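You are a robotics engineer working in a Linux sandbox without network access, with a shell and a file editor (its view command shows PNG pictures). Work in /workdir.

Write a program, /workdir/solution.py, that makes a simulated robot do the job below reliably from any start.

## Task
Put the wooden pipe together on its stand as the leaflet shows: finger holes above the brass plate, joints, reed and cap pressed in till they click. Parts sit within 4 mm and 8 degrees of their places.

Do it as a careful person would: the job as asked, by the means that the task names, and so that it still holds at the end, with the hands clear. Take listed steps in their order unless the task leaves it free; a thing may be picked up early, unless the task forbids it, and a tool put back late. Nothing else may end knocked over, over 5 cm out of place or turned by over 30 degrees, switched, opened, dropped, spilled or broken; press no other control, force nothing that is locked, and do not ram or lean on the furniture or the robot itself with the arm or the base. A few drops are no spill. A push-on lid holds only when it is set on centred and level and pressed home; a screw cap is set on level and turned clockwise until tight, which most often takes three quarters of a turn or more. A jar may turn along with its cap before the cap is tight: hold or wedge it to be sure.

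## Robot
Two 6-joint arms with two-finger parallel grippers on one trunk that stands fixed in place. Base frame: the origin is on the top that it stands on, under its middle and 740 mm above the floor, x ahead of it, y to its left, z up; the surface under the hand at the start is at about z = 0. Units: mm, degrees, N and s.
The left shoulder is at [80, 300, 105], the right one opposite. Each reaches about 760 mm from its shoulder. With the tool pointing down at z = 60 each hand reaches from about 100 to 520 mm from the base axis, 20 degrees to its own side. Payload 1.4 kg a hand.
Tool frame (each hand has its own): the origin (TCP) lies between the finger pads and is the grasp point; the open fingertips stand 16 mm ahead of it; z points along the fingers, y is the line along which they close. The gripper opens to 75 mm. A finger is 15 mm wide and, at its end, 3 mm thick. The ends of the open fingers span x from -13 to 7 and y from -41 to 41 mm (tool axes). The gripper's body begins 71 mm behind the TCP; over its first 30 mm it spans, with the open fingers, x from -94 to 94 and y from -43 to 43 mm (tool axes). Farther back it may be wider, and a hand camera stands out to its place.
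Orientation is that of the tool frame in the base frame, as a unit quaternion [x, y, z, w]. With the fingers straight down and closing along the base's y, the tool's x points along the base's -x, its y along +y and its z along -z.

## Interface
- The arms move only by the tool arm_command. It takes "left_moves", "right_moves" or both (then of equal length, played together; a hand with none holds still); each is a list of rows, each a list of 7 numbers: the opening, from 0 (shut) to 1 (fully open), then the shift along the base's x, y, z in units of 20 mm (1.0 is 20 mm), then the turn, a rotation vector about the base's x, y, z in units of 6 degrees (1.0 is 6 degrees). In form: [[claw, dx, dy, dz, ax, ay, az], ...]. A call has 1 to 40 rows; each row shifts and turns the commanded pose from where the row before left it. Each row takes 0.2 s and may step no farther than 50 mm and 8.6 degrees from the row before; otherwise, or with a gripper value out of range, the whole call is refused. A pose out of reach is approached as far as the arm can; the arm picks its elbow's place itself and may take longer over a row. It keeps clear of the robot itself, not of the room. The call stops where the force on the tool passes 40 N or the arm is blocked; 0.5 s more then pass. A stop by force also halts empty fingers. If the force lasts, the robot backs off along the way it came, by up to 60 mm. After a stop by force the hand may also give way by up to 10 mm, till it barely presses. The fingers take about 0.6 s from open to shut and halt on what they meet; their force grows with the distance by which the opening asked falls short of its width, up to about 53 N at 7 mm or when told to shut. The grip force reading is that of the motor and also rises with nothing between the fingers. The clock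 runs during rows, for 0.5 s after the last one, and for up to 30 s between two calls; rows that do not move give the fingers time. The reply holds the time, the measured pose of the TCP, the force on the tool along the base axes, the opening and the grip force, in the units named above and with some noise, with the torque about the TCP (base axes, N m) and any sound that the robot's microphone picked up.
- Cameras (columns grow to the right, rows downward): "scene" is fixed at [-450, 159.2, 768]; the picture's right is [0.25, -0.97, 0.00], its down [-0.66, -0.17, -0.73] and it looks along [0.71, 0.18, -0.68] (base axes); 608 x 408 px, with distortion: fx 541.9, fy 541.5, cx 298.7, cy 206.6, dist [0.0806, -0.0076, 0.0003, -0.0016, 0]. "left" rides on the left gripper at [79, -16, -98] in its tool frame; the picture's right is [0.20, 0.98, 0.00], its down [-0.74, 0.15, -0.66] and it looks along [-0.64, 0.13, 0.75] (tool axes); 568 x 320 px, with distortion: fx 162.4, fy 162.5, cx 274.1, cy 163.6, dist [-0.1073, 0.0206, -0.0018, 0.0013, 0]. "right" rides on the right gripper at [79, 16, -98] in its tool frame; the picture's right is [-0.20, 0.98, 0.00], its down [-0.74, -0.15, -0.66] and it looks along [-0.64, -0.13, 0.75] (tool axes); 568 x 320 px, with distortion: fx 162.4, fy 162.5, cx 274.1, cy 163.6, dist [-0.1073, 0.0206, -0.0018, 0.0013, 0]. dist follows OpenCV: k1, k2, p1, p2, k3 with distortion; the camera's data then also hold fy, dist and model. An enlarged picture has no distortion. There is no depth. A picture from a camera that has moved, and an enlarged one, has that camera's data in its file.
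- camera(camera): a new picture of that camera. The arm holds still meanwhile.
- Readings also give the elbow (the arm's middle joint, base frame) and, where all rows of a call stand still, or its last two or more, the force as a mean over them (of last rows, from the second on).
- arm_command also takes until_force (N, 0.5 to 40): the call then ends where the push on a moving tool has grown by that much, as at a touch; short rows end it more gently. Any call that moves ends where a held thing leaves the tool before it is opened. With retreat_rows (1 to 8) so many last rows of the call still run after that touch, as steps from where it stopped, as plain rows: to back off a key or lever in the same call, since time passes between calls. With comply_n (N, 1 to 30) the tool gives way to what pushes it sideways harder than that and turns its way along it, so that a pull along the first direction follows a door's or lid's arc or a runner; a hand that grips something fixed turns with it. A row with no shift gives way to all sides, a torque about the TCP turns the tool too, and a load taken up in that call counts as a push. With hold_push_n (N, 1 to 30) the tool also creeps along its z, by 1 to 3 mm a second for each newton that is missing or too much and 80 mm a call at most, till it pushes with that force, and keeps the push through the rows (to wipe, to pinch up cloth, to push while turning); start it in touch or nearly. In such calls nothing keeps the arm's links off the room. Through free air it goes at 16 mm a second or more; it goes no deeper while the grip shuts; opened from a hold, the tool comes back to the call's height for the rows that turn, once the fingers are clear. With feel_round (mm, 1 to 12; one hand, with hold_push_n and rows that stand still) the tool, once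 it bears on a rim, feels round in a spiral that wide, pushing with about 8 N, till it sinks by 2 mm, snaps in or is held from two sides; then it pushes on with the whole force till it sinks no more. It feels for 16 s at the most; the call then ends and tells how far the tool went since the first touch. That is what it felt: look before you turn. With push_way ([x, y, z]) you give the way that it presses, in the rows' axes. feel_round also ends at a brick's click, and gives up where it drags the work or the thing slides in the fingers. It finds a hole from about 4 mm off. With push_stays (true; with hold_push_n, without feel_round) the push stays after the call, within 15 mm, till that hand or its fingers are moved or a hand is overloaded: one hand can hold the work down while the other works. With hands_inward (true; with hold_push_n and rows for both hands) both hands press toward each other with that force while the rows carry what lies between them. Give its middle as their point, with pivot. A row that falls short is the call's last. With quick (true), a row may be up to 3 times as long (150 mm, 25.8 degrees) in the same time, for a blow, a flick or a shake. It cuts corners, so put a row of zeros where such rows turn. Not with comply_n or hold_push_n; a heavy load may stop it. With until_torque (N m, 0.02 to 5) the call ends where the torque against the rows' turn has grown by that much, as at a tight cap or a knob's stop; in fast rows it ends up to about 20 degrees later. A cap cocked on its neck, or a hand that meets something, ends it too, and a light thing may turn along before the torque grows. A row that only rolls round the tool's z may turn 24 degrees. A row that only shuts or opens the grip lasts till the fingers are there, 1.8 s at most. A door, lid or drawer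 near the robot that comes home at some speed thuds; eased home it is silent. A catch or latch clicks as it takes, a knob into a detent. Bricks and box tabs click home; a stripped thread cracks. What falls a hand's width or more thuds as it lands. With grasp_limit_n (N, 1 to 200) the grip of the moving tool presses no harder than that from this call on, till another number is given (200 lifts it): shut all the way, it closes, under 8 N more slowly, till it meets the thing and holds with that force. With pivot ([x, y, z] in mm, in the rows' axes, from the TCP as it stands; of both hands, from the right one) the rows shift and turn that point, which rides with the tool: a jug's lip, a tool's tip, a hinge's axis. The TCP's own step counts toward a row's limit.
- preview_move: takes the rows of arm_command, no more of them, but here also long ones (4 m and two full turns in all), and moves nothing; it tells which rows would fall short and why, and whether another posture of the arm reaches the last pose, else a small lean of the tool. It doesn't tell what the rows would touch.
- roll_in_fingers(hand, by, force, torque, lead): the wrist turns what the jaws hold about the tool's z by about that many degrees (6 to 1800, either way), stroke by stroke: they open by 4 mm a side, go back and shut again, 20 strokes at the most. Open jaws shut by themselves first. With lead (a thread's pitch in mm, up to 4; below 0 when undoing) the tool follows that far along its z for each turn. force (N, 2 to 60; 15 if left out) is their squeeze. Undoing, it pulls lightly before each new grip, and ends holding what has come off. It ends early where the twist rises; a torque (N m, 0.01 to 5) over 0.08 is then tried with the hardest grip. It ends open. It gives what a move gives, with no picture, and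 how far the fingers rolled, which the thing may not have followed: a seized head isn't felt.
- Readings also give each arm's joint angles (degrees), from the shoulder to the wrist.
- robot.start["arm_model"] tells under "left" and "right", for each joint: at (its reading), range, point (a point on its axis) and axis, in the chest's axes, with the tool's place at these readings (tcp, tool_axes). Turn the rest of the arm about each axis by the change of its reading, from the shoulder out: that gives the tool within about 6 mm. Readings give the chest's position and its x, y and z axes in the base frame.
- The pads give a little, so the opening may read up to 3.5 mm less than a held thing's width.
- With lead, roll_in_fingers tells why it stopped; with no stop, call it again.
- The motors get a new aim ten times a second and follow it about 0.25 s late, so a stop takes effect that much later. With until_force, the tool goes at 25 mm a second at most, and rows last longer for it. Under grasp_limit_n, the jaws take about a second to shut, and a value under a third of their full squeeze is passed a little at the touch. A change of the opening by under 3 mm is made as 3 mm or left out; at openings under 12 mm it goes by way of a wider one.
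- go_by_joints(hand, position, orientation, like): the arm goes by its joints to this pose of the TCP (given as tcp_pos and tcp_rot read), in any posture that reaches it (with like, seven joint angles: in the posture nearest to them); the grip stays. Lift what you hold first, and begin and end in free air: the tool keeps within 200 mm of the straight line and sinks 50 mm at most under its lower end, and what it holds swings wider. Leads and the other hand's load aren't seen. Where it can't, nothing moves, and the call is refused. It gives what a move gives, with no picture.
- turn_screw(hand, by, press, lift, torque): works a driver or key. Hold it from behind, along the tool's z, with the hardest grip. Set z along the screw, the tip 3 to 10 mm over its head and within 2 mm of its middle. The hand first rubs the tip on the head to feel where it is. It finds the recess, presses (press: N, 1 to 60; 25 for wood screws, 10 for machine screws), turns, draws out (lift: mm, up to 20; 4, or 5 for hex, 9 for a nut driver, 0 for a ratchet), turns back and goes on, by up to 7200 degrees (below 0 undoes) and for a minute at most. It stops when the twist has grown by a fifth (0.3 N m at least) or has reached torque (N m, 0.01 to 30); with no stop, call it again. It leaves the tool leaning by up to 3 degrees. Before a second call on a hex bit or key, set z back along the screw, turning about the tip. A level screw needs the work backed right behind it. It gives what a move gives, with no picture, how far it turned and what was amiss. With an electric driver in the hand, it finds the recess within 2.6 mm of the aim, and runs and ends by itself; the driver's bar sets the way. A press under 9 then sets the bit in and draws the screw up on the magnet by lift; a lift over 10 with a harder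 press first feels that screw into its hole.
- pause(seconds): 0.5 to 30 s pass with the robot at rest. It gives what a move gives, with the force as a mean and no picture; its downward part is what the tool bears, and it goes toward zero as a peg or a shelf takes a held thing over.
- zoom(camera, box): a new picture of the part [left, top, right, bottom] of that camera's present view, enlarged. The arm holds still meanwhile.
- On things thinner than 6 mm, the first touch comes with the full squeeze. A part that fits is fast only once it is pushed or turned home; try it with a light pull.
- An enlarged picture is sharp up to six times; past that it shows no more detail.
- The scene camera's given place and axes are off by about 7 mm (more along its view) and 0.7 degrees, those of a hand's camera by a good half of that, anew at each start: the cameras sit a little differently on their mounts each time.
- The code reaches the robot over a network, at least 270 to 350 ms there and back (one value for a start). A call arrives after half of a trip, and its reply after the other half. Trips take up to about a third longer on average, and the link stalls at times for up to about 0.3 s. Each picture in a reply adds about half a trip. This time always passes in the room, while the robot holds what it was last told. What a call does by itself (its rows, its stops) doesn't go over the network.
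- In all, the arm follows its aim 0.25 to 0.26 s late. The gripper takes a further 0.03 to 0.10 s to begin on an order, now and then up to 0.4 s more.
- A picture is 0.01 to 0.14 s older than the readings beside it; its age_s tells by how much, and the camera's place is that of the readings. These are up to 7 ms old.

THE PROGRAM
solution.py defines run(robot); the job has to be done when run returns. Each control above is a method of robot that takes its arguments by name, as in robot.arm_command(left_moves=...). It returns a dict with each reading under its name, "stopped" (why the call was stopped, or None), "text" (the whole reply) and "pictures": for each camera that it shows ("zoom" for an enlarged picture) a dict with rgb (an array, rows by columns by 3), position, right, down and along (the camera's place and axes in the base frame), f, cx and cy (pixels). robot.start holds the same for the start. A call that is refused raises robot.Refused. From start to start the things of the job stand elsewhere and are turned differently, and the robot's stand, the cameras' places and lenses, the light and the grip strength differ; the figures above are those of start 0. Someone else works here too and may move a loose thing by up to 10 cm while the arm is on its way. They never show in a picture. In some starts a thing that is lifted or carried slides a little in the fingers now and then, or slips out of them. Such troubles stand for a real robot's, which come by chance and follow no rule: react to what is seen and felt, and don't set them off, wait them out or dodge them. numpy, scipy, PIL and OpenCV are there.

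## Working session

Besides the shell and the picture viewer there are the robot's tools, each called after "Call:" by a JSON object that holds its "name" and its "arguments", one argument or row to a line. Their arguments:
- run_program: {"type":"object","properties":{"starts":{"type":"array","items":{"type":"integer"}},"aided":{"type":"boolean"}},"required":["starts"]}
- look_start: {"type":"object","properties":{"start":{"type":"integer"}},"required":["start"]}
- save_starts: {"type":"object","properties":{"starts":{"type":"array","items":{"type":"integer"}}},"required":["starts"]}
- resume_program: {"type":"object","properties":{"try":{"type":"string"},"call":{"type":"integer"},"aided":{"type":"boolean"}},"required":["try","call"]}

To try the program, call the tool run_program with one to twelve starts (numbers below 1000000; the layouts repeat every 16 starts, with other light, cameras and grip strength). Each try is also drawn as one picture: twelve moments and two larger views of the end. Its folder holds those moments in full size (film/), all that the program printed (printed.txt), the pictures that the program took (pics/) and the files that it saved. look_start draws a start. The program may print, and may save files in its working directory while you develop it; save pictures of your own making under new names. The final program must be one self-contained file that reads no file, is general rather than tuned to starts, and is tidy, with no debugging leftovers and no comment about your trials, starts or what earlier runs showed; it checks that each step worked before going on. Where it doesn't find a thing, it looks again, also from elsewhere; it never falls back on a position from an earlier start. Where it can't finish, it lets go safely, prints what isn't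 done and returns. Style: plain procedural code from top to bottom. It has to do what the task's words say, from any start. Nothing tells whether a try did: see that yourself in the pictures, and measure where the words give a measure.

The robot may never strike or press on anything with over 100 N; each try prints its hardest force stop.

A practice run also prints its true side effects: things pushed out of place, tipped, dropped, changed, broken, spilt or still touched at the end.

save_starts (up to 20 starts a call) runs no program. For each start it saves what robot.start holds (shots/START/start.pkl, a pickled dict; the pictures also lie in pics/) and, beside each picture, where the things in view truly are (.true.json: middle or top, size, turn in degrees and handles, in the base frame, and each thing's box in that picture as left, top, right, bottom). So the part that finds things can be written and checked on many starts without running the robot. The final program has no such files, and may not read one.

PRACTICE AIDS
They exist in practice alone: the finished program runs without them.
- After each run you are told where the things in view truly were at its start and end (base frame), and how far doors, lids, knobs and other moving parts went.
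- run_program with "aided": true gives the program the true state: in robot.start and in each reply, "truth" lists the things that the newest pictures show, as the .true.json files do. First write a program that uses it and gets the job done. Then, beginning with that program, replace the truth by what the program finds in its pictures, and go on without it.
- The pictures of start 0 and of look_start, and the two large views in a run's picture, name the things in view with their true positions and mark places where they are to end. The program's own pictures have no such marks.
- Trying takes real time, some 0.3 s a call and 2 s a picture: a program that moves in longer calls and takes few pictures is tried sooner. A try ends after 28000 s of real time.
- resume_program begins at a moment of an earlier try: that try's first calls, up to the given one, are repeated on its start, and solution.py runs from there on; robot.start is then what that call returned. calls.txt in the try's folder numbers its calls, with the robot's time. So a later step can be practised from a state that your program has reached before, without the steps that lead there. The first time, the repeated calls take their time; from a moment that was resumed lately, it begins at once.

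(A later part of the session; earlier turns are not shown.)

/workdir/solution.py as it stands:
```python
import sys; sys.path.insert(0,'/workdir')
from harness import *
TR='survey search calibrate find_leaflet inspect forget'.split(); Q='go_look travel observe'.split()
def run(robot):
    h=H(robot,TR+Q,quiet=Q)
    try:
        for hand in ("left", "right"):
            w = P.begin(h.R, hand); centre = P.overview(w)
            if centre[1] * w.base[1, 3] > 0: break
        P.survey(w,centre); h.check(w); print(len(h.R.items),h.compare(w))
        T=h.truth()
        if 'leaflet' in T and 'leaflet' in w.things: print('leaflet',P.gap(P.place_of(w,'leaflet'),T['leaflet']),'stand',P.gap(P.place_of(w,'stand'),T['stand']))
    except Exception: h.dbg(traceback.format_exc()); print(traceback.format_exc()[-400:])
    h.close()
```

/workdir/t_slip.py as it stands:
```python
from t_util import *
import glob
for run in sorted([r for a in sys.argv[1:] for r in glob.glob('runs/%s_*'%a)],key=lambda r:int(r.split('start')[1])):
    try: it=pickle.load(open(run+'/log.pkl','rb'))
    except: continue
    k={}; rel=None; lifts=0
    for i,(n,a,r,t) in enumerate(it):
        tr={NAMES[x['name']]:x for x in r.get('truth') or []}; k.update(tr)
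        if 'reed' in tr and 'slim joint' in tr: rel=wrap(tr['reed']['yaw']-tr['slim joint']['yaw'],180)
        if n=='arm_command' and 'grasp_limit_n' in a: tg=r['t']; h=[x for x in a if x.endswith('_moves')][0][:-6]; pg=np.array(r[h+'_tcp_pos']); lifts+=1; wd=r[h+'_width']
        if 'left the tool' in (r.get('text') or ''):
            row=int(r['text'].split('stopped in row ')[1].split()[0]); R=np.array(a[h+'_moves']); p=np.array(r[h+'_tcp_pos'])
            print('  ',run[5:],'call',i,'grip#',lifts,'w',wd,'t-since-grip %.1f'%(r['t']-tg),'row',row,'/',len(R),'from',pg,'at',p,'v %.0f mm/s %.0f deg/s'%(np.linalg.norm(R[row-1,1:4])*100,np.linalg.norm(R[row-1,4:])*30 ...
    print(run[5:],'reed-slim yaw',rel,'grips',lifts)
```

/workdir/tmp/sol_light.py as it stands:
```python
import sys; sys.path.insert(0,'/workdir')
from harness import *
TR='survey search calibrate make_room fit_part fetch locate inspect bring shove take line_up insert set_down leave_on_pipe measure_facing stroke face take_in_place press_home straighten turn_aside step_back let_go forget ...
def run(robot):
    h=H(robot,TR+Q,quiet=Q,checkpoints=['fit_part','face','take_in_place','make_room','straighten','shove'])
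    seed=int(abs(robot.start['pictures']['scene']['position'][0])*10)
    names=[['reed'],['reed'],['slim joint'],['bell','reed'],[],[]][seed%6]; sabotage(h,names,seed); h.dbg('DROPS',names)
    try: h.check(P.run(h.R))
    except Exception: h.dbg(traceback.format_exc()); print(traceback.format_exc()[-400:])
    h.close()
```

```bash
cd /workdir; rm -rf tmp/src_030; cp -r src tmp/src_030; sed -e "s/names=\[\['reed'\].*\]\[seed%6\]/names=[['slim joint'],['slim joint'],['slim joint'],['cap'],[],['thick joint']][seed%6]/" -e "s/TR='survey search/TR='survey find_leaflet search/" tmp/sol_light.py > tmp/sol_slim.py; cp tmp/sol_slim.py solution.py; cat solution.py
```

```text
import sys; sys.path.insert(0,'/workdir')
from harness import *
TR='survey find_leaflet search calibrate make_room fit_part fetch locate inspect bring shove take line_up insert set_down leave_on_pipe measure_facing stroke face take_in_place press_home straighten turn_aside step_back let_go forget'.split(); Q='go_look travel observe'.split()
def run(robot):
    h=H(robot,TR+Q,quiet=Q,checkpoints=['fit_part','face','take_in_place','make_room','straighten','shove'])
    seed=int(abs(robot.start['pictures']['scene']['position'][0])*10)
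    names=[['slim joint'],['slim joint'],['slim joint'],['cap'],[],['thick joint']][seed%6]; sabotage(h,names,seed); h.dbg('DROPS',names)
    try: h.check(P.run(h.R))
    except Exception: h.dbg(traceback.format_exc()); print(traceback.format_exc()[-400:])
    h.close()
```

Call:
{"name": "run_program", "arguments": {
  "starts": [72,73,75,77,78,80,81,83,84,85,86,87],
  "aided": true
}}

```text
start 72: the program ran to its end; ended at 1080 s after 721 calls; force stops 0; side effects: none; picture: runs/030_start72/film.png
truly, at the start (base frame, mm): pipe stand middle [299.0, -243.0, 34.0], turned 28.0 degrees; pipe bell middle [201.0, -113.0, 32.0], turned -172.0 degrees; wide ferrule middle [148.0, -184.0, 6.0], turned 116.0 degrees; narrow ferrule middle [355.0, -99.0, 6.0], turned -47.0 degrees; thick pipe joint middle [197.0, -354.0, 15.0], turned 101.0 degrees; slim pipe joint middle [379.0, -453.0, 61.0], turned -78.0 degrees; cane reed middle [422.0, -493.0, 33.0], turned -43.0 degrees; reed cap middle [313.0, -575.0, 12.0], turned 156.0 degrees; joint rack middle [379.0, -453.0, 12.0], turned -43.0 degrees; leaflet middle [560.0, -63.0, 133.0], turned -44.0 degrees
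truly, at the end (base frame, mm): pipe stand middle [299.0, -243.0, 34.0], turned 28.0 degrees; pipe bell middle [299.0, -243.0, 56.0], turned -91.0 degrees; wide ferrule middle [300.0, -243.0, 82.0], turned -130.0 degrees; narrow ferrule middle [299.0, -243.0, 172.0], turned -49.0 degrees; thick pipe joint middle [299.0, -243.0, 125.0], turned 27.0 degrees; slim pipe joint middle [300.0, -243.0, 215.0], turned 27.0 degrees; reed cap middle [300.0, -243.0, 283.0], turned -179.0 degrees; joint rack middle [379.0, -453.0, 12.0], turned -42.0 degrees; leaflet middle [560.0, -63.0, 133.0], turned -44.0 degrees
The thick joint slipped out of the fingers.
The pipe is together.

start 73: the program ran to its end; ended at 1493 s after 991 calls; force stops 0; side effects: none; picture: runs/030_start73/film.png
truly, at the start (base frame, mm): pipe stand middle [277.0, -254.0, 34.0], turned 155.0 degrees; pipe bell middle [202.0, -112.0, 32.0], turned -83.0 degrees; wide ferrule middle [137.0, -226.0, 6.0], turned 33.0 degrees; narrow ferrule middle [76.0, -82.0, 6.0], turned -136.0 degrees; thick pipe joint middle [336.0, -591.0, 15.0], turned -140.0 degrees; slim pipe joint middle [496.0, -382.0, 61.0], turned -110.0 degrees; cane reed middle [511.0, -438.0, 33.0], turned -75.0 degrees; reed cap middle [19.0, -128.0, 12.0], turned -39.0 degrees; joint rack middle [496.0, -382.0, 12.0], turned -75.0 degrees; leaflet middle [500.0, -123.0, 133.0], turned -47.0 degrees
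truly, at the end (base frame, mm): pipe stand middle [316.0, -248.0, 34.0], turned 155.0 degrees; pipe bell middle [315.0, -248.0, 56.0], turned -136.0 degrees; wide ferrule middle [315.0, -248.0, 82.0], turned -30.0 degrees; narrow ferrule middle [316.0, -248.0, 172.0], turned 97.0 degrees; thick pipe joint middle [315.0, -248.0, 125.0], turned 156.0 degrees; slim pipe joint middle [315.0, -248.0, 215.0], turned 156.0 degrees; reed cap middle [315.0, -249.0, 283.0], turned 72.0 degrees; joint rack middle [499.0, -382.0, 12.0], turned -76.0 degrees; leaflet middle [500.0, -123.0, 133.0], turned -47.0 degrees
The cap slipped out of the fingers.
The cap slipped out of the fingers.
The pipe is together.

start 75: the program ran to its end; ended at 2068 s after 1400 calls; force stops 0; side effects: bb cap is still touched; picture: runs/030_start75/film.png
truly, at the start (base frame, mm): pipe stand middle [312.0, -284.0, 34.0], turned -49.0 degrees; pipe bell middle [260.0, -458.0, 32.0], turned -112.0 degrees; wide ferrule middle [155.0, -102.0, 6.0], turned -134.0 degrees; narrow ferrule middle [188.0, -312.0, 6.0], turned 113.0 degrees; thick pipe joint middle [606.0, -427.0, 15.0], turned 114.0 degrees; slim pipe joint middle [448.0, -529.0, 61.0], turned -87.0 degrees; cane reed middle [484.0, -574.0, 33.0], turned -52.0 degrees; reed cap middle [349.0, -546.0, 12.0], turned 132.0 degrees; joint rack middle [448.0, -529.0, 12.0], turned -52.0 degrees; leaflet middle [449.0, -70.0, 133.0], turned -60.0 degrees
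truly, at the end (base frame, mm): pipe stand middle [312.0, -284.0, 34.0], turned -49.0 degrees; pipe bell middle [313.0, -284.0, 56.0], turned 5.0 degrees; wide ferrule middle [313.0, -283.0, 82.0], turned -114.0 degrees; narrow ferrule middle [314.0, -284.0, 172.0], turned 39.0 degrees; thick pipe joint middle [313.0, -284.0, 125.0], turned -47.0 degrees; slim pipe joint middle [314.0, -284.0, 215.0], turned -47.0 degrees; cane reed middle [316.0, -285.0, 277.0], turned -47.0 degrees; reed cap middle [313.0, -284.0, 311.0], turned -148.0 degrees; leaflet middle [449.0, -70.0, 133.0], turned -60.0 degrees; joint rack middle [448.0, -528.0, 12.0], turned -52.0 degrees
The thick joint slipped out of the fingers.
The slim joint slipped out of the fingers.
The cap slipped out of the fingers.
ness.py", line 95, in command
    return cmd(w,postures,*a,**opt)
  File "/workdir/pipe.py", line 1010, in command
    reply = w.robot.arm_command(**{w.hand + "_moves": rows[first:first + 40]}, **options)
  File "/workdir/dev.py", line 14, in f
    if len(s.items)>1400: raise RuntimeError('too many calls')
                          ^^^^^^^^^^^^^^^^^^^^^^^^^^^^^^^^^^^^
RuntimeError: too many calls

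start 77: the program ran to its end; ended at 1078 s after 668 calls; force stops 0; side effects: none; picture: runs/030_start77/film.png
truly, at the start (base frame, mm): pipe stand middle [239.0, -344.0, 34.0], turned -33.0 degrees; pipe bell middle [148.0, -59.0, 32.0], turned 134.0 degrees; wide ferrule middle [172.0, -143.0, 6.0], turned 162.0 degrees; narrow ferrule middle [132.0, -419.0, 6.0], turned 96.0 degrees; thick pipe joint middle [395.0, -313.0, 15.0], turned -12.0 degrees; slim pipe joint middle [531.0, -512.0, 61.0], turned -90.0 degrees; reed cap middle [386.0, -612.0, 12.0], turned 38.0 degrees; leaflet middle [470.0, -91.0, 133.0], turned -54.0 degrees; joint rack middle [531.0, -512.0, 12.0], turned -55.0 degrees
truly, at the end (base frame, mm): pipe stand middle [272.0, -362.0, 34.0], turned -33.0 degrees; pipe bell middle [273.0, -362.0, 56.0], turned -116.0 degrees; wide ferrule middle [273.0, -362.0, 82.0], turned -58.0 degrees; narrow ferrule middle [273.0, -362.0, 172.0], turned 90.0 degrees; thick pipe joint middle [273.0, -363.0, 125.0], turned -34.0 degrees; slim pipe joint middle [273.0, -363.0, 215.0], turned -35.0 degrees; reed cap middle [272.0, -363.0, 283.0], turned 166.0 degrees; joint rack middle [531.0, -512.0, 12.0], turned -55.0 degrees; leaflet middle [470.0, -91.0, 133.0], turned -54.0 degrees
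The pipe is together.

start 78: the program ran to its end; ended at 1061 s after 772 calls; force stops 0; side effects: none; picture: runs/030_start78/film.png
truly, at the start (base frame, mm): pipe stand middle [277.0, -123.0, 34.0], turned 94.0 degrees; pipe bell middle [94.0, -68.0, 32.0], turned -125.0 degrees; wide ferrule middle [251.0, -316.0, 6.0], turned -153.0 degrees; narrow ferrule middle [141.0, -241.0, 6.0], turned 40.0 degrees; thick pipe joint middle [371.0, -267.0, 15.0], turned 102.0 degrees; slim pipe joint middle [266.0, -487.0, 61.0], turned -96.0 degrees; cane reed middle [295.0, -537.0, 33.0], turned -61.0 degrees; reed cap middle [194.0, -222.0, 12.0], turned 139.0 degrees; joint rack middle [266.0, -487.0, 12.0], turned -61.0 degrees; leaflet middle [476.0, -16.0, 133.0], turned -46.0 degrees
truly, at the end (base frame, mm): pipe stand middle [293.0, -188.0, 34.0], turned 94.0 degrees; pipe bell middle [292.0, -189.0, 56.0], turned -100.0 degrees; narrow ferrule middle [141.0, -241.0, 6.0], turned 40.0 degrees; thick pipe joint middle [372.0, -257.0, 15.0], turned 103.0 degrees; slim pipe joint middle [266.0, -487.0, 61.0], turned -96.0 degrees; cane reed middle [295.0, -537.0, 33.0], turned -61.0 degrees; reed cap middle [194.0, -222.0, 12.0], turned 139.0 degrees; leaflet middle [476.0, -16.0, 133.0], turned -46.0 degrees; joint rack middle [266.0, -487.0, 12.0], turned -61.0 degrees
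Not done: thick joint, narrow ferrule, slim joint, reed, cap.

start 80: the program ran to its end; ended at 1550 s after 987 calls; force stops 0; side effects: none; picture: runs/030_start80/film.png
truly, at the start (base frame, mm): pipe stand middle [430.0, 289.0, 34.0], turned 40.0 degrees; pipe bell middle [302.0, 468.0, 32.0], turned -152.0 degrees; wide ferrule middle [255.0, 394.0, 6.0], turned -4.0 degrees; narrow ferrule middle [210.0, 272.0, 6.0], turned 60.0 degrees; thick pipe joint middle [327.0, 345.0, 15.0], turned -47.0 degrees; slim pipe joint middle [88.0, 158.0, 61.0], turned 173.0 degrees; cane reed middle [37.0, 131.0, 33.0], turned -152.0 degrees; reed cap middle [310.0, 110.0, 12.0], turned -37.0 degrees; leaflet middle [549.0, 69.0, 133.0], turned -137.0 degrees; joint rack middle [88.0, 158.0, 12.0], turned -152.0 degrees
truly, at the end (base frame, mm): pipe stand middle [430.0, 289.0, 34.0], turned 40.0 degrees; pipe bell middle [430.0, 288.0, 56.0], turned 118.0 degrees; wide ferrule middle [430.0, 289.0, 82.0], turned -84.0 degrees; narrow ferrule middle [429.0, 288.0, 172.0], turned 138.0 degrees; thick pipe joint middle [430.0, 288.0, 125.0], turned 40.0 degrees; slim pipe joint middle [429.0, 289.0, 215.0], turned 43.0 degrees; reed cap middle [429.0, 290.0, 283.0], turned -156.0 degrees; leaflet middle [549.0, 69.0, 133.0], turned -137.0 degrees; joint rack middle [88.0, 158.0, 12.0], turned -152.0 degrees
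The thick joint slipped out of the fingers.
The reed slipped out of the fingers.
The pipe is together.

start 81: the program ran to its end; ended at 1814 s after 1168 calls; force stops 0; side effects: none; picture: runs/030_start81/film.png
truly, at the start (base frame, mm): pipe stand middle [402.0, 575.0, 34.0], turned 90.0 degrees; pipe bell middle [368.0, 230.0, 32.0], turned -168.0 degrees; wide ferrule middle [572.0, 417.0, 6.0], turned 179.0 degrees; narrow ferrule middle [145.0, 347.0, 6.0], turned -37.0 degrees; thick pipe joint middle [236.0, 436.0, 15.0], turned 35.0 degrees; slim pipe joint middle [138.0, 113.0, 61.0], turned -147.0 degrees; reed cap middle [237.0, 293.0, 12.0], turned -134.0 degrees; leaflet middle [524.0, 63.0, 133.0], turned -138.0 degrees; joint rack middle [138.0, 113.0, 12.0], turned -112.0 degrees
truly, at the end (base frame, mm): pipe stand middle [402.0, 575.0, 34.0], turned 90.0 degrees; pipe bell middle [402.0, 575.0, 56.0], turned -130.0 degrees; wide ferrule middle [402.0, 575.0, 82.0], turned -166.0 degrees; narrow ferrule middle [402.0, 575.0, 172.0], turned 91.0 degrees; thick pipe joint middle [402.0, 575.0, 125.0], turned 89.0 degrees; slim pipe joint middle [401.0, 574.0, 215.0], turned 89.0 degrees; reed cap middle [401.0, 574.0, 283.0], turned -165.0 degrees; leaflet middle [524.0, 63.0, 133.0], turned -138.0 degrees; joint rack middle [137.0, 113.0, 12.0], turned -112.0 degrees
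The slim joint slipped out of the fingers.
The pipe is together.

start 83: the program ran to its end; ended at 1580 s after 1018 calls; force stops 0; side effects: none; picture: runs/030_start83/film.png
truly, at the start (base frame, mm): pipe stand middle [228.0, -342.0, 34.0], turned 116.0 degrees; pipe bell middle [317.0, -223.0, 32.0], turned 18.0 degrees; wide ferrule middle [65.0, -137.0, 6.0], turned -154.0 degrees; narrow ferrule middle [71.0, 48.0, 6.0], turned -19.0 degrees; thick pipe joint middle [372.0, -577.0, 15.0], turned -137.0 degrees; slim pipe joint middle [448.0, -406.0, 61.0], turned -43.0 degrees; cane reed middle [506.0, -414.0, 33.0], turned -8.0 degrees; reed cap middle [204.0, -181.0, 12.0], turned 30.0 degrees; leaflet middle [415.0, -14.0, 133.0], turned -34.0 degrees; joint rack middle [448.0, -406.0, 12.0], turned -8.0 degrees
truly, at the end (base frame, mm): pipe stand middle [261.0, -377.0, 34.0], turned 116.0 degrees; pipe bell middle [260.0, -377.0, 56.0], turned -46.0 degrees; wide ferrule middle [260.0, -377.0, 82.0], turned 93.0 degrees; narrow ferrule middle [260.0, -377.0, 172.0], turned -71.0 degrees; thick pipe joint middle [260.0, -377.0, 125.0], turned 116.0 degrees; slim pipe joint middle [261.0, -377.0, 215.0], turned 115.0 degrees; reed cap middle [263.0, -377.0, 283.0], turned 171.0 degrees; leaflet middle [415.0, -14.0, 133.0], turned -34.0 degrees; joint rack middle [449.0, -406.0, 12.0], turned -8.0 degrees
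The slim joint slipped out of the fingers.
The pipe is together.

start 84: the program ran to its end; ended at 953 s after 648 calls; force stops 0; side effects: none; picture: runs/030_start84/film.png
truly, at the start (base frame, mm): pipe stand middle [260.0, 452.0, 34.0], turned -48.0 degrees; pipe bell middle [394.0, 618.0, 32.0], turned -116.0 degrees; wide ferrule middle [495.0, 403.0, 6.0], turned 13.0 degrees; narrow ferrule middle [391.0, 466.0, 6.0], turned 112.0 degrees; thick pipe joint middle [302.0, 248.0, 15.0], turned 131.0 degrees; slim pipe joint middle [156.0, 201.0, 61.0], turned -134.0 degrees; cane reed middle [147.0, 144.0, 33.0], turned -99.0 degrees; reed cap middle [423.0, 351.0, 12.0], turned 85.0 degrees; joint rack middle [156.0, 201.0, 12.0], turned -99.0 degrees; leaflet middle [540.0, 73.0, 133.0], turned -125.0 degrees
truly, at the end (base frame, mm): pipe stand middle [260.0, 452.0, 34.0], turned -48.0 degrees; pipe bell middle [261.0, 452.0, 56.0], turned -6.0 degrees; wide ferrule middle [261.0, 452.0, 82.0], turned 133.0 degrees; narrow ferrule middle [261.0, 452.0, 172.0], turned 124.0 degrees; thick pipe joint middle [261.0, 452.0, 125.0], turned -48.0 degrees; slim pipe joint middle [261.0, 451.0, 215.0], turned -48.0 degrees; cane reed middle [261.0, 450.0, 277.0], turned -48.0 degrees; reed cap middle [261.0, 450.0, 283.0], turned -124.0 degrees; joint rack middle [156.0, 201.0, 12.0], turned -99.0 degrees; leaflet middle [540.0, 73.0, 133.0], turned -125.0 degrees
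The pipe is together.

start 85: the program ran to its end; ended at 1775 s after 1090 calls; force stops 0; side effects: none; picture: runs/030_start85/film.png
truly, at the start (base frame, mm): pipe stand middle [222.0, -395.0, 34.0], turned 1.0 degrees; pipe bell middle [367.0, -245.0, 32.0], turned -37.0 degrees; narrow ferrule middle [260.0, -251.0, 6.0], turned 77.0 degrees; thick pipe joint middle [463.0, -549.0, 15.0], turned 77.0 degrees; slim pipe joint middle [526.0, -494.0, 61.0], turned -77.0 degrees; cane reed middle [569.0, -533.0, 33.0], turned -42.0 degrees; reed cap middle [415.0, -319.0, 12.0], turned 160.0 degrees; joint rack middle [526.0, -494.0, 12.0], turned -42.0 degrees; leaflet middle [499.0, -82.0, 133.0], turned -61.0 degrees
truly, at the end (base frame, mm): pipe stand middle [204.0, -428.0, 34.0], turned -1.0 degrees; pipe bell middle [203.0, -427.0, 56.0], turned 52.0 degrees; wide ferrule middle [204.0, -428.0, 82.0], turned 90.0 degrees; narrow ferrule middle [203.0, -427.0, 172.0], turned 70.0 degrees; thick pipe joint middle [203.0, -427.0, 125.0], turned -1.0 degrees; slim pipe joint middle [204.0, -427.0, 215.0], turned 0.0 degrees; cane reed middle [204.0, -428.0, 277.0], turned -4.0 degrees; reed cap middle [204.0, -428.0, 283.0], turned 98.0 degrees; leaflet middle [499.0, -82.0, 133.0], turned -61.0 degrees; joint rack middle [527.0, -494.0, 12.0], turned -41.0 degrees
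The cap slipped out of the fingers.
The pipe is together.

start 86: the program ran to its end; ended at 1353 s after 932 calls; force stops 0; side effects: none; picture: runs/030_start86/film.png
truly, at the start (base frame, mm): pipe stand middle [494.0, -307.0, 34.0], turned 127.0 degrees; pipe bell middle [354.0, -213.0, 32.0], turned 79.0 degrees; wide ferrule middle [138.0, -196.0, 6.0], turned -155.0 degrees; narrow ferrule middle [140.0, -397.0, 6.0], turned -71.0 degrees; thick pipe joint middle [290.0, -64.0, 15.0], turned 61.0 degrees; slim pipe joint middle [375.0, -498.0, 61.0], turned -73.0 degrees; cane reed middle [420.0, -534.0, 33.0], turned -38.0 degrees; reed cap middle [254.0, -294.0, 12.0], turned 126.0 degrees; joint rack middle [375.0, -498.0, 12.0], turned -38.0 degrees; leaflet middle [542.0, -70.0, 133.0], turned -47.0 degrees
truly, at the end (base frame, mm): pipe stand middle [494.0, -307.0, 34.0], turned 127.0 degrees; pipe bell middle [494.0, -307.0, 56.0], turned 45.0 degrees; wide ferrule middle [493.0, -307.0, 82.0], turned 169.0 degrees; narrow ferrule middle [493.0, -308.0, 172.0], turned 126.0 degrees; thick pipe joint middle [493.0, -307.0, 125.0], turned 127.0 degrees; slim pipe joint middle [493.0, -308.0, 215.0], turned 127.0 degrees; reed cap middle [492.0, -309.0, 283.0], turned 113.0 degrees; joint rack middle [374.0, -498.0, 12.0], turned -39.0 degrees; leaflet middle [542.0, -70.0, 133.0], turned -47.0 degrees
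The cap slipped out of the fingers.
The pipe is together.

start 87: the program ran to its end; ended at 1276 s after 711 calls; force stops 0; side effects: bb upper on the floor; picture: runs/030_start87/film.png
truly, at the start (base frame, mm): pipe stand middle [344.0, -194.0, 34.0], turned 119.0 degrees; pipe bell middle [287.0, -377.0, 32.0], turned -31.0 degrees; wide ferrule middle [134.0, -80.0, 6.0], turned -75.0 degrees; narrow ferrule middle [341.0, -525.0, 6.0], turned -126.0 degrees; thick pipe joint middle [189.0, -473.0, 15.0], turned 93.0 degrees; slim pipe joint middle [490.0, -494.0, 61.0], turned -93.0 degrees; cane reed middle [521.0, -543.0, 33.0], turned -58.0 degrees; reed cap middle [218.0, -261.0, 12.0], turned -92.0 degrees; joint rack middle [490.0, -494.0, 12.0], turned -58.0 degrees; leaflet middle [515.0, -68.0, 133.0], turned -46.0 degrees
truly, at the end (base frame, mm): pipe stand middle [344.0, -194.0, 34.0], turned 119.0 degrees; pipe bell middle [344.0, -195.0, 56.0], turned 45.0 degrees; wide ferrule middle [345.0, -195.0, 82.0], turned -69.0 degrees; thick pipe joint middle [344.0, -194.0, 125.0], turned 178.0 degrees; slim pipe joint middle [1041.0, -743.0, -728.0], turned 44.0 degrees; cane reed middle [522.0, -543.0, 33.0], turned -59.0 degrees; reed cap middle [218.0, -261.0, 12.0], turned -92.0 degrees; joint rack middle [493.0, -494.0, 12.0], turned -59.0 degrees; leaflet middle [516.0, -67.0, 133.0], turned -46.0 degrees
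The slim joint slipped out of the fingers.
Not done: slim joint, reed, cap.
```

```bash
cd /workdir; for r in runs/030_*; do echo "$(basename $r) $(grep -h DROPS $r/trace.txt | cut -c13-) $(grep -c DROPPED $r/trace.txt) | $(grep -h 'fit_part(' $r/trace.txt | awk '{printf "%s ", $1}') $(tail -1 $r/trace.txt)"; done; awk '/fit_part\(bell/{c=1} c' runs/030_start78/trace.txt | grep -v "recheck\|travel(\|lower\| bear \|go_look\|observe\|holes \| -> \|seek" | cut -c1-170 | head -150
```

```text
030_start72 DROPS [thick joint] 1 | 57 113 163 372 422 527 593   721 1079.5 END cpu 113
030_start73 DROPS [] 0 | 91 148 191 406 451 654 769   991 1492.6 END cpu 143
030_start75 DROPS [cap] 1 | 48 100 147 299 356 1190 1297 while  1400 2067.3 END cpu 210
030_start77 DROPS [] 0 | 103 151 190 338 378 485 548   668 1077.7 END cpu 97
030_start78 DROPS [slim joint] 0 | 93 152 202   772 1060.7 END cpu 95
030_start80 DROPS [thick joint] 1 | 65 119 162 355 401 575 807   987 1549.9 END cpu 138
030_start81 DROPS [slim joint] 1 | 222 277 329 466 513 837 1081  1168 1814.0 END cpu 207
030_start83 DROPS [slim joint] 1 | 119 175 221 370 442 714 874  1018 1579.3 END cpu 162
030_start84 DROPS [] 0 | 62 116 161 279 325 435 559   648  952.7 END cpu 90
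030_start85 DROPS [cap] 1 | 103 162 203 446 495 695 916  1090 1775.0 END cpu 177
030_start86 DROPS [cap] 1 | 54 107 154 262 337 568 704   932 1352.6 END cpu 128
030_start87 DROPS [slim joint] 1 | 81 138 188 327 375   711 1275.8 END cpu 191
  93  166.5 fit_part(bell)
  93  166.5   fetch(bell)
  93  166.5     locate(bell)
  93  166.5       inspect(bell)
  99  176.2     plan bell -3.51 pick -1.78 put -1.73 spin 75 az 305 tilt 7.50 roll 0 h [42 -2  5  0] feasible 91 301
  99  176.2     take(bell,T[-0.7 -2.5 46.7])
 111  192.5       gripped 31.80 [ 0.8  0.4  0.8 -0.1 -0.1 -0.0]
 111  192.5     bring(bell,<ns>)
 118  200.0       insert(bell,324.01)
 118  200.0         line_up(bell,324.01,75.00)
 120  200.0           miss [ -0.9  -1.0 -12.3  -0.3  -0.4   0.5]
 144  232.6         inserted bell 23.48 [0.0 0.0]
 144  232.6       leave_on_pipe(bell)
 146  236.5   inspect(bell,20)
 152  245.0   on pipe bell [-0.4 -0.4 -0.6] tilt 0.56
 152  245.0 CHECKPOINT 152 fit_part
 152  245.0 fit_part(wide ferrule)
 152  245.0   fetch(wide ferrule)
 152  245.0     locate(wide ferrule)
 152  245.0       inspect(wide ferrule)
 158  252.5     plan wide ferrule -0.93 pick -0.54 put -0.39 spin 95 az 295 tilt 15.00 roll 0 h [ 8.0  1.0 11.5  2.5] feasible 198 310
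 158  252.5     take(wide ferrule,T[ 0.2 -2.0 19.4])
 170  267.9       gripped 32.40 [-0.4 -0.2  0.5  0.1 -0.1 -0.2]
 170  267.9     bring(wide ferrule,<ns>)
 177  274.6       insert(wide ferrule,294.03)
 177  274.6         line_up(wide ferrule,294.03,70.00)
 179  274.6           miss [  1.2   1.7 -12.0   0.0  -0.3  -0.1]
 184  281.2           miss [ 0.2  0.2  0.2  0.1 -0.1  0.2]
 194  294.6         inserted wide ferrule 52.28 [0.0 0.0]
 194  294.6       leave_on_pipe(wide ferrule)
 196  298.5   inspect(wide ferrule,20)
 202  306.0   on pipe wide ferrule [-0.9 -0.7 -0.2] tilt 0.17
 202  306.0 CHECKPOINT 202 fit_part
 202  306.0 fit_part(thick joint)
 202  306.0   fetch(thick joint)
 202  306.0     locate(thick joint)
 202  306.0       inspect(thick joint)
 208  314.4     plan thick joint -2.58 pick -1.04 put -1.54 spin -0.00 az 315 tilt 82.50 roll 0 h [82 -2  5  0] feasible 33 779
 208  314.4     take(thick joint,T[-5.2  0.0 80.7])
 220  331.0       gripped 26.40 [ 1.5 -0.3  0.7 -0.0 -0.3 -0.1]
 220  331.0     bring(thick joint,<ns>)
 227  339.7       insert(thick joint,409.05)
 227  339.7         line_up(thick joint,409.05,70.00)
 232  344.9       set_down(thick joint,T[ 313.4 -280.8   15.5])
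 241  360.0     locate(thick joint)
 241  360.0       inspect(thick joint)
 247  366.0     plan thick joint -2.59 pick -1.06 put -1.54 spin 0.00 az 315 tilt 82.50 roll 0 h [82 -2  5  0] feasible 33 777
 247  366.0     take(thick joint,T[-5.2 -0.0 80.7])
 257  379.1       gripped 26.40 [ 1.1  0.4 -0.3  0.1 -0.1  0.0]
 257  379.1     bring(thick joint,<ns>)
 264  388.3       insert(thick joint,409.25)
 264  388.3         line_up(thick joint,409.25,70.00)
 269  393.6       set_down(thick joint,T[ 312.9 -273.7   15.4])
 283  414.3     locate(thick joint)
 283  414.3       inspect(thick joint)
 289  421.1     plan thick joint -2.60 pick -1.07 put -1.53 spin 0.01 az 315 tilt 82.50 roll 0 h [82 -2  5  0] feasible 32 777
 289  421.1     take(thick joint,T[-5.2 -0.0 80.7])
 298  433.3       gripped 26.40 [ 0.2  0.8 -0.1  0.1  0.0 -0.0]
 298  433.3     bring(thick joint,<ns>)
 305  442.1       insert(thick joint,409.33)
 305  442.1         line_up(thick joint,409.33,70.00)
 310  447.3       set_down(thick joint,T[ 312.7 -269.4   15.5])
 320  464.2     locate(thick joint)
 320  464.2       inspect(thick joint)
 326  470.2     plan thick joint -2.66 pick -1.13 put -1.53 spin 0.01 az 315 tilt 82.50 roll 0 h [82 -2  5  0] feasible 28 777
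 326  470.2     take(thick joint,T[-5.2 -0.0 80.7])
 335  482.4       gripped 26.40 [ 0.9 -0.3 -0.4 -0.3 -0.1  0.1]
 335  482.4     bring(thick joint,<ns>)
 342  491.8       insert(thick joint,409.37)
 342  491.8         line_up(thick joint,409.37,70.00)
 347  497.4       set_down(thick joint,T[ 313.6 -268.4   16.0])
 361  519.2     locate(thick joint)
 361  519.2       inspect(thick joint)
 367  526.0     plan thick joint -2.65 pick -1.12 put -1.53 spin 0.01 az 315 tilt 82.50 roll 0 h [82 -2  5  0] feasible 30 775
 367  526.0     take(thick joint,T[-5.2 -0.0 80.7])
 376  538.2       gripped 26.40 [ 0.4 -0.2  0.7  0.2  0.0  0.0]
 376  538.2     bring(thick joint,<ns>)
 383  547.2       insert(thick joint,409.42)
 383  547.2         line_up(thick joint,409.42,70.00)
 388  552.6       set_down(thick joint,T[ 314.5 -267.3   16.1])
 399  570.6     locate(thick joint)
 399  570.6       inspect(thick joint)
 405  576.8     plan thick joint -2.67 pick -1.15 put -1.52 spin 0.01 az 315 tilt 82.50 roll 0 h [82 -2  5  0] feasible 28 774
 405  576.8     take(thick joint,T[-5.2 -0.0 80.7])
 417  591.8       gripped 26.40 [ 0.7  0.9  0.5  0.1 -0.2 -0.0]
 417  591.8     bring(thick joint,<ns>)
 424  600.9       insert(thick joint,409.46)
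 424  600.9         line_up(thick joint,409.46,70.00)
 429  606.1       set_down(thick joint,T[ 313.8 -266.6   16.0])
 442  626.5     locate(thick joint)
 442  626.5       inspect(thick joint)
 448  633.4     plan thick joint -2.66 pick -1.14 put -1.52 spin 0.02 az 315 tilt 82.50 roll 0 h [82 -2  5  0] feasible 31 774
 448  633.4     take(thick joint,T[-5.2 -0.0 80.7])
 457  645.7       gripped 26.20 [ 0.6  0.3 -0.1  0.0  0.1  0.1]
 457  645.7     bring(thick joint,<ns>)
 464  654.7       insert(thick joint,409.48)
 464  654.7         line_up(thick joint,409.48,70.00)
 469  660.1       set_down(thick joint,T[ 314.9 -266.6   16.0])
 479  676.9     locate(thick joint)
 479  676.9       inspect(thick joint)
 485  683.1     plan thick joint -2.66 pick -1.14 put -1.52 spin 0.01 az 315 tilt 82.50 roll 0 h [82 -2  5  0] feasible 31 775
 485  683.1     take(thick joint,T[-5.2 -0.0 80.7])
 494  695.0       gripped 26.20 [ 0.6 -0.2 -0.3 -0.3 -0.2 -0.0]
 494  695.0     bring(thick joint,<ns>)
 501  704.1       insert(thick joint,409.54)
 501  704.1         line_up(thick joint,409.54,70.00)
 506  709.3       set_down(thick joint,T[ 316.7 -266.6   15.8])
 519  729.6     locate(thick joint)
 519  729.6       inspect(thick joint)
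 525  736.0     plan thick joint -2.61 pick -1.10 put -1.51 spin 0.01 az 315 tilt 82.50 roll 0 h [82 -2  5  0] feasible 33 773
 525  736.0     take(thick joint,T[-5.2 -0.0 80.7])
 535  748.9       gripped 26.20 [ 0.7  0.1 -0.6  0.0  0.2  0.2]
 535  748.9     bring(thick joint,<ns>)
 542  758.8       insert(thick joint,409.59)
 542  758.8         line_up(thick joint,409.59,70.00)
 547  764.1       set_down(thick joint,T[ 316.8 -266.6   15.5])
 559  783.4     locate(thick joint)
 559  783.4       inspect(thick joint)
 565  790.0     plan thick joint -2.69 pick -1.18 put -1.51 spin 0.01 az 315 tilt 82.50 roll 0 h [82 -2  5  0] feasible 29 772
 565  790.0     take(thick joint,T[-5.2 -0.0 80.7])
 575  803.5       gripped 26.20 [ 1.0 -0.6  0.7 -0.3 -0.4 -0.2]
 575  803.5     bring(thick joint,<ns>)
 582  813.1       insert(thick joint,409.60)
 582  813.1         line_up(thick joint,409.60,70.00)
 587  818.5       set_down(thick joint,T[ 315.9 -267.3   16.7])
 599  837.0     locate(thick joint)
 599  837.0       inspect(thick joint)
 605  842.7     plan thick joint -2.66 pick -1.15 put -1.51 spin 0.01 az 315 tilt 82.50 roll 0 h [82 -2  5  0] feasible 31 771
 605  842.7     take(thick joint,T[-5.2 -0.0 80.7])
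 617  857.5       gripped 26.20 [ 1.4  0.4  0.4 -0.0  0.0  0.1]
 617  857.5     bring(thick joint,<ns>)
 624  866.2       insert(thick joint,409.63)
 624  866.2         line_up(thick joint,409.63,70.00)
 629  871.6       set_down(thick joint,T[ 316.4 -266.3   16.4])
 642  891.3     locate(thick joint)
 642  891.3       inspect(thick joint)
 648  897.4     plan thick joint -2.62 pick -1.12 put -1.51 spin 0.01 az 315 tilt 82.50 roll 0 h [82 -2  5  0] feasible 31 768
 648  897.4     take(thick joint,T[-5.2 -0.0 80.7])
 659  911.2       gripped 26.20 [ 0.0  0.0 -0.1 -0.2 -0.0  0.1]
 659  911.2     bring(thick joint,<ns>)
 666  920.5       insert(thick joint,409.66)
 666  920.5         line_up(thick joint,409.66,70.00)
 671  925.8       set_down(thick joint,T[ 316.1 -265.9   15.5])
 685  947.3     locate(thick joint)
 685  947.3       inspect(thick joint)
 691  953.6     plan thick joint -2.62 pick -1.12 put -1.50 spin 0.01 az 315 tilt 82.50 roll 0 h [82 -2  5  0] feasible 33 765
 691  953.6     take(thick joint,T[-5.2 -0.0 80.7])
 703  969.1       gripped 26.20 [ 0.5  0.1  1.0 -0.0 -0.3 -0.0]
 703  969.1     bring(thick joint,<ns>)
 710  978.3       insert(thick joint,409.68)
```

```bash
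cd /workdir && ls src runs | tail -60 && wc -l src/*.py && python3 t_slip.py 030 2>&1 | tail -30
```

```text
026_start52
026_start53
026_start54
026_start55
026_start56
026_start57
026_start58
026_start59
027_start60
027_start61
027_start62
027_start63
027_start64
027_start65
027_start66
027_start67
027_start68
027_start69
027_start70
027_start71
029_start238
029_start254
029_start256
029_start270
029_start272
029_start280
029_start49
029_start59
029_start64
029_start66
029_start69
029_start7
030_start72
030_start73
030_start75
030_start77
030_start78
030_start80
030_start81
030_start83
030_start84
030_start85
030_start86
030_start87

src:
a_head.py
b_shapes.py
c_arm.py
d_outline.py
e_picture.py
f_estimate.py
g_find.py
h_paths.py
i_moves.py
j_look.py
k_close.py
l_grasp.py
m_fit.py
z_run.py
   102 src/a_head.py
   159 src/b_shapes.py
   128 src/c_arm.py
    88 src/d_outline.py
   165 src/e_picture.py
    85 src/f_estimate.py
   107 src/g_find.py
   111 src/h_paths.py
   133 src/i_moves.py
   192 src/j_look.py
   132 src/k_close.py
   221 src/l_grasp.py
   412 src/m_fit.py
   102 src/z_run.py
  2137 total
030_start72 reed-slim yaw -1.0 grips 12
   030_start73 call 785 grip# 19 w 23.1 t-since-grip 2.2 row 7 / 7 from [  23.7 -148.2   19.1] at [  24.6 -147.8   60.4] v 29 mm/s 0 deg/s False
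   030_start73 call 873 grip# 20 w 22.4 t-since-grip 13.3 row 40 / 40 from [  16.9 -143.2   20.2] at [ 370.4 -430.7   77.2] v 97 mm/s 27 deg/s False
030_start73 reed-slim yaw -2.0 grips 22
   030_start75 call 178 grip# 3 w 28.6 t-since-grip 2.2 row 7 / 7 from [ 609.6 -431.7   22.1] at [ 610.5 -432.5   62.9] v 28 mm/s 0 deg/s False
   030_start75 call 782 grip# 11 w 22.2 t-since-grip 6.5 row 7 / 21 from [ 131.1 -193.3   19.4] at [ 214.0 -177.8  124.3] v 101 mm/s 32 deg/s False
030_start75 reed-slim yaw 0.0 grips 27
030_start77 reed-slim yaw -2.0 grips 13
030_start78 reed-slim yaw 35.0 grips 16
   030_start80 call 614 grip# 16 w 7.9 t-since-grip 6.9 row 13 / 32 from [  35.5  125.7   50.1] at [ 183.3   95.4  195.7] v 108 mm/s 39 deg/s True
030_start80 reed-slim yaw 1.0 grips 27
030_start81 reed-slim yaw 1.0 grips 19
030_start83 reed-slim yaw 2.0 grips 24
030_start84 reed-slim yaw 0.0 grips 13
030_start85 reed-slim yaw -4.0 grips 26
030_start86 reed-slim yaw -1.0 grips 22
030_start87 reed-slim yaw 77.0 grips 10
```

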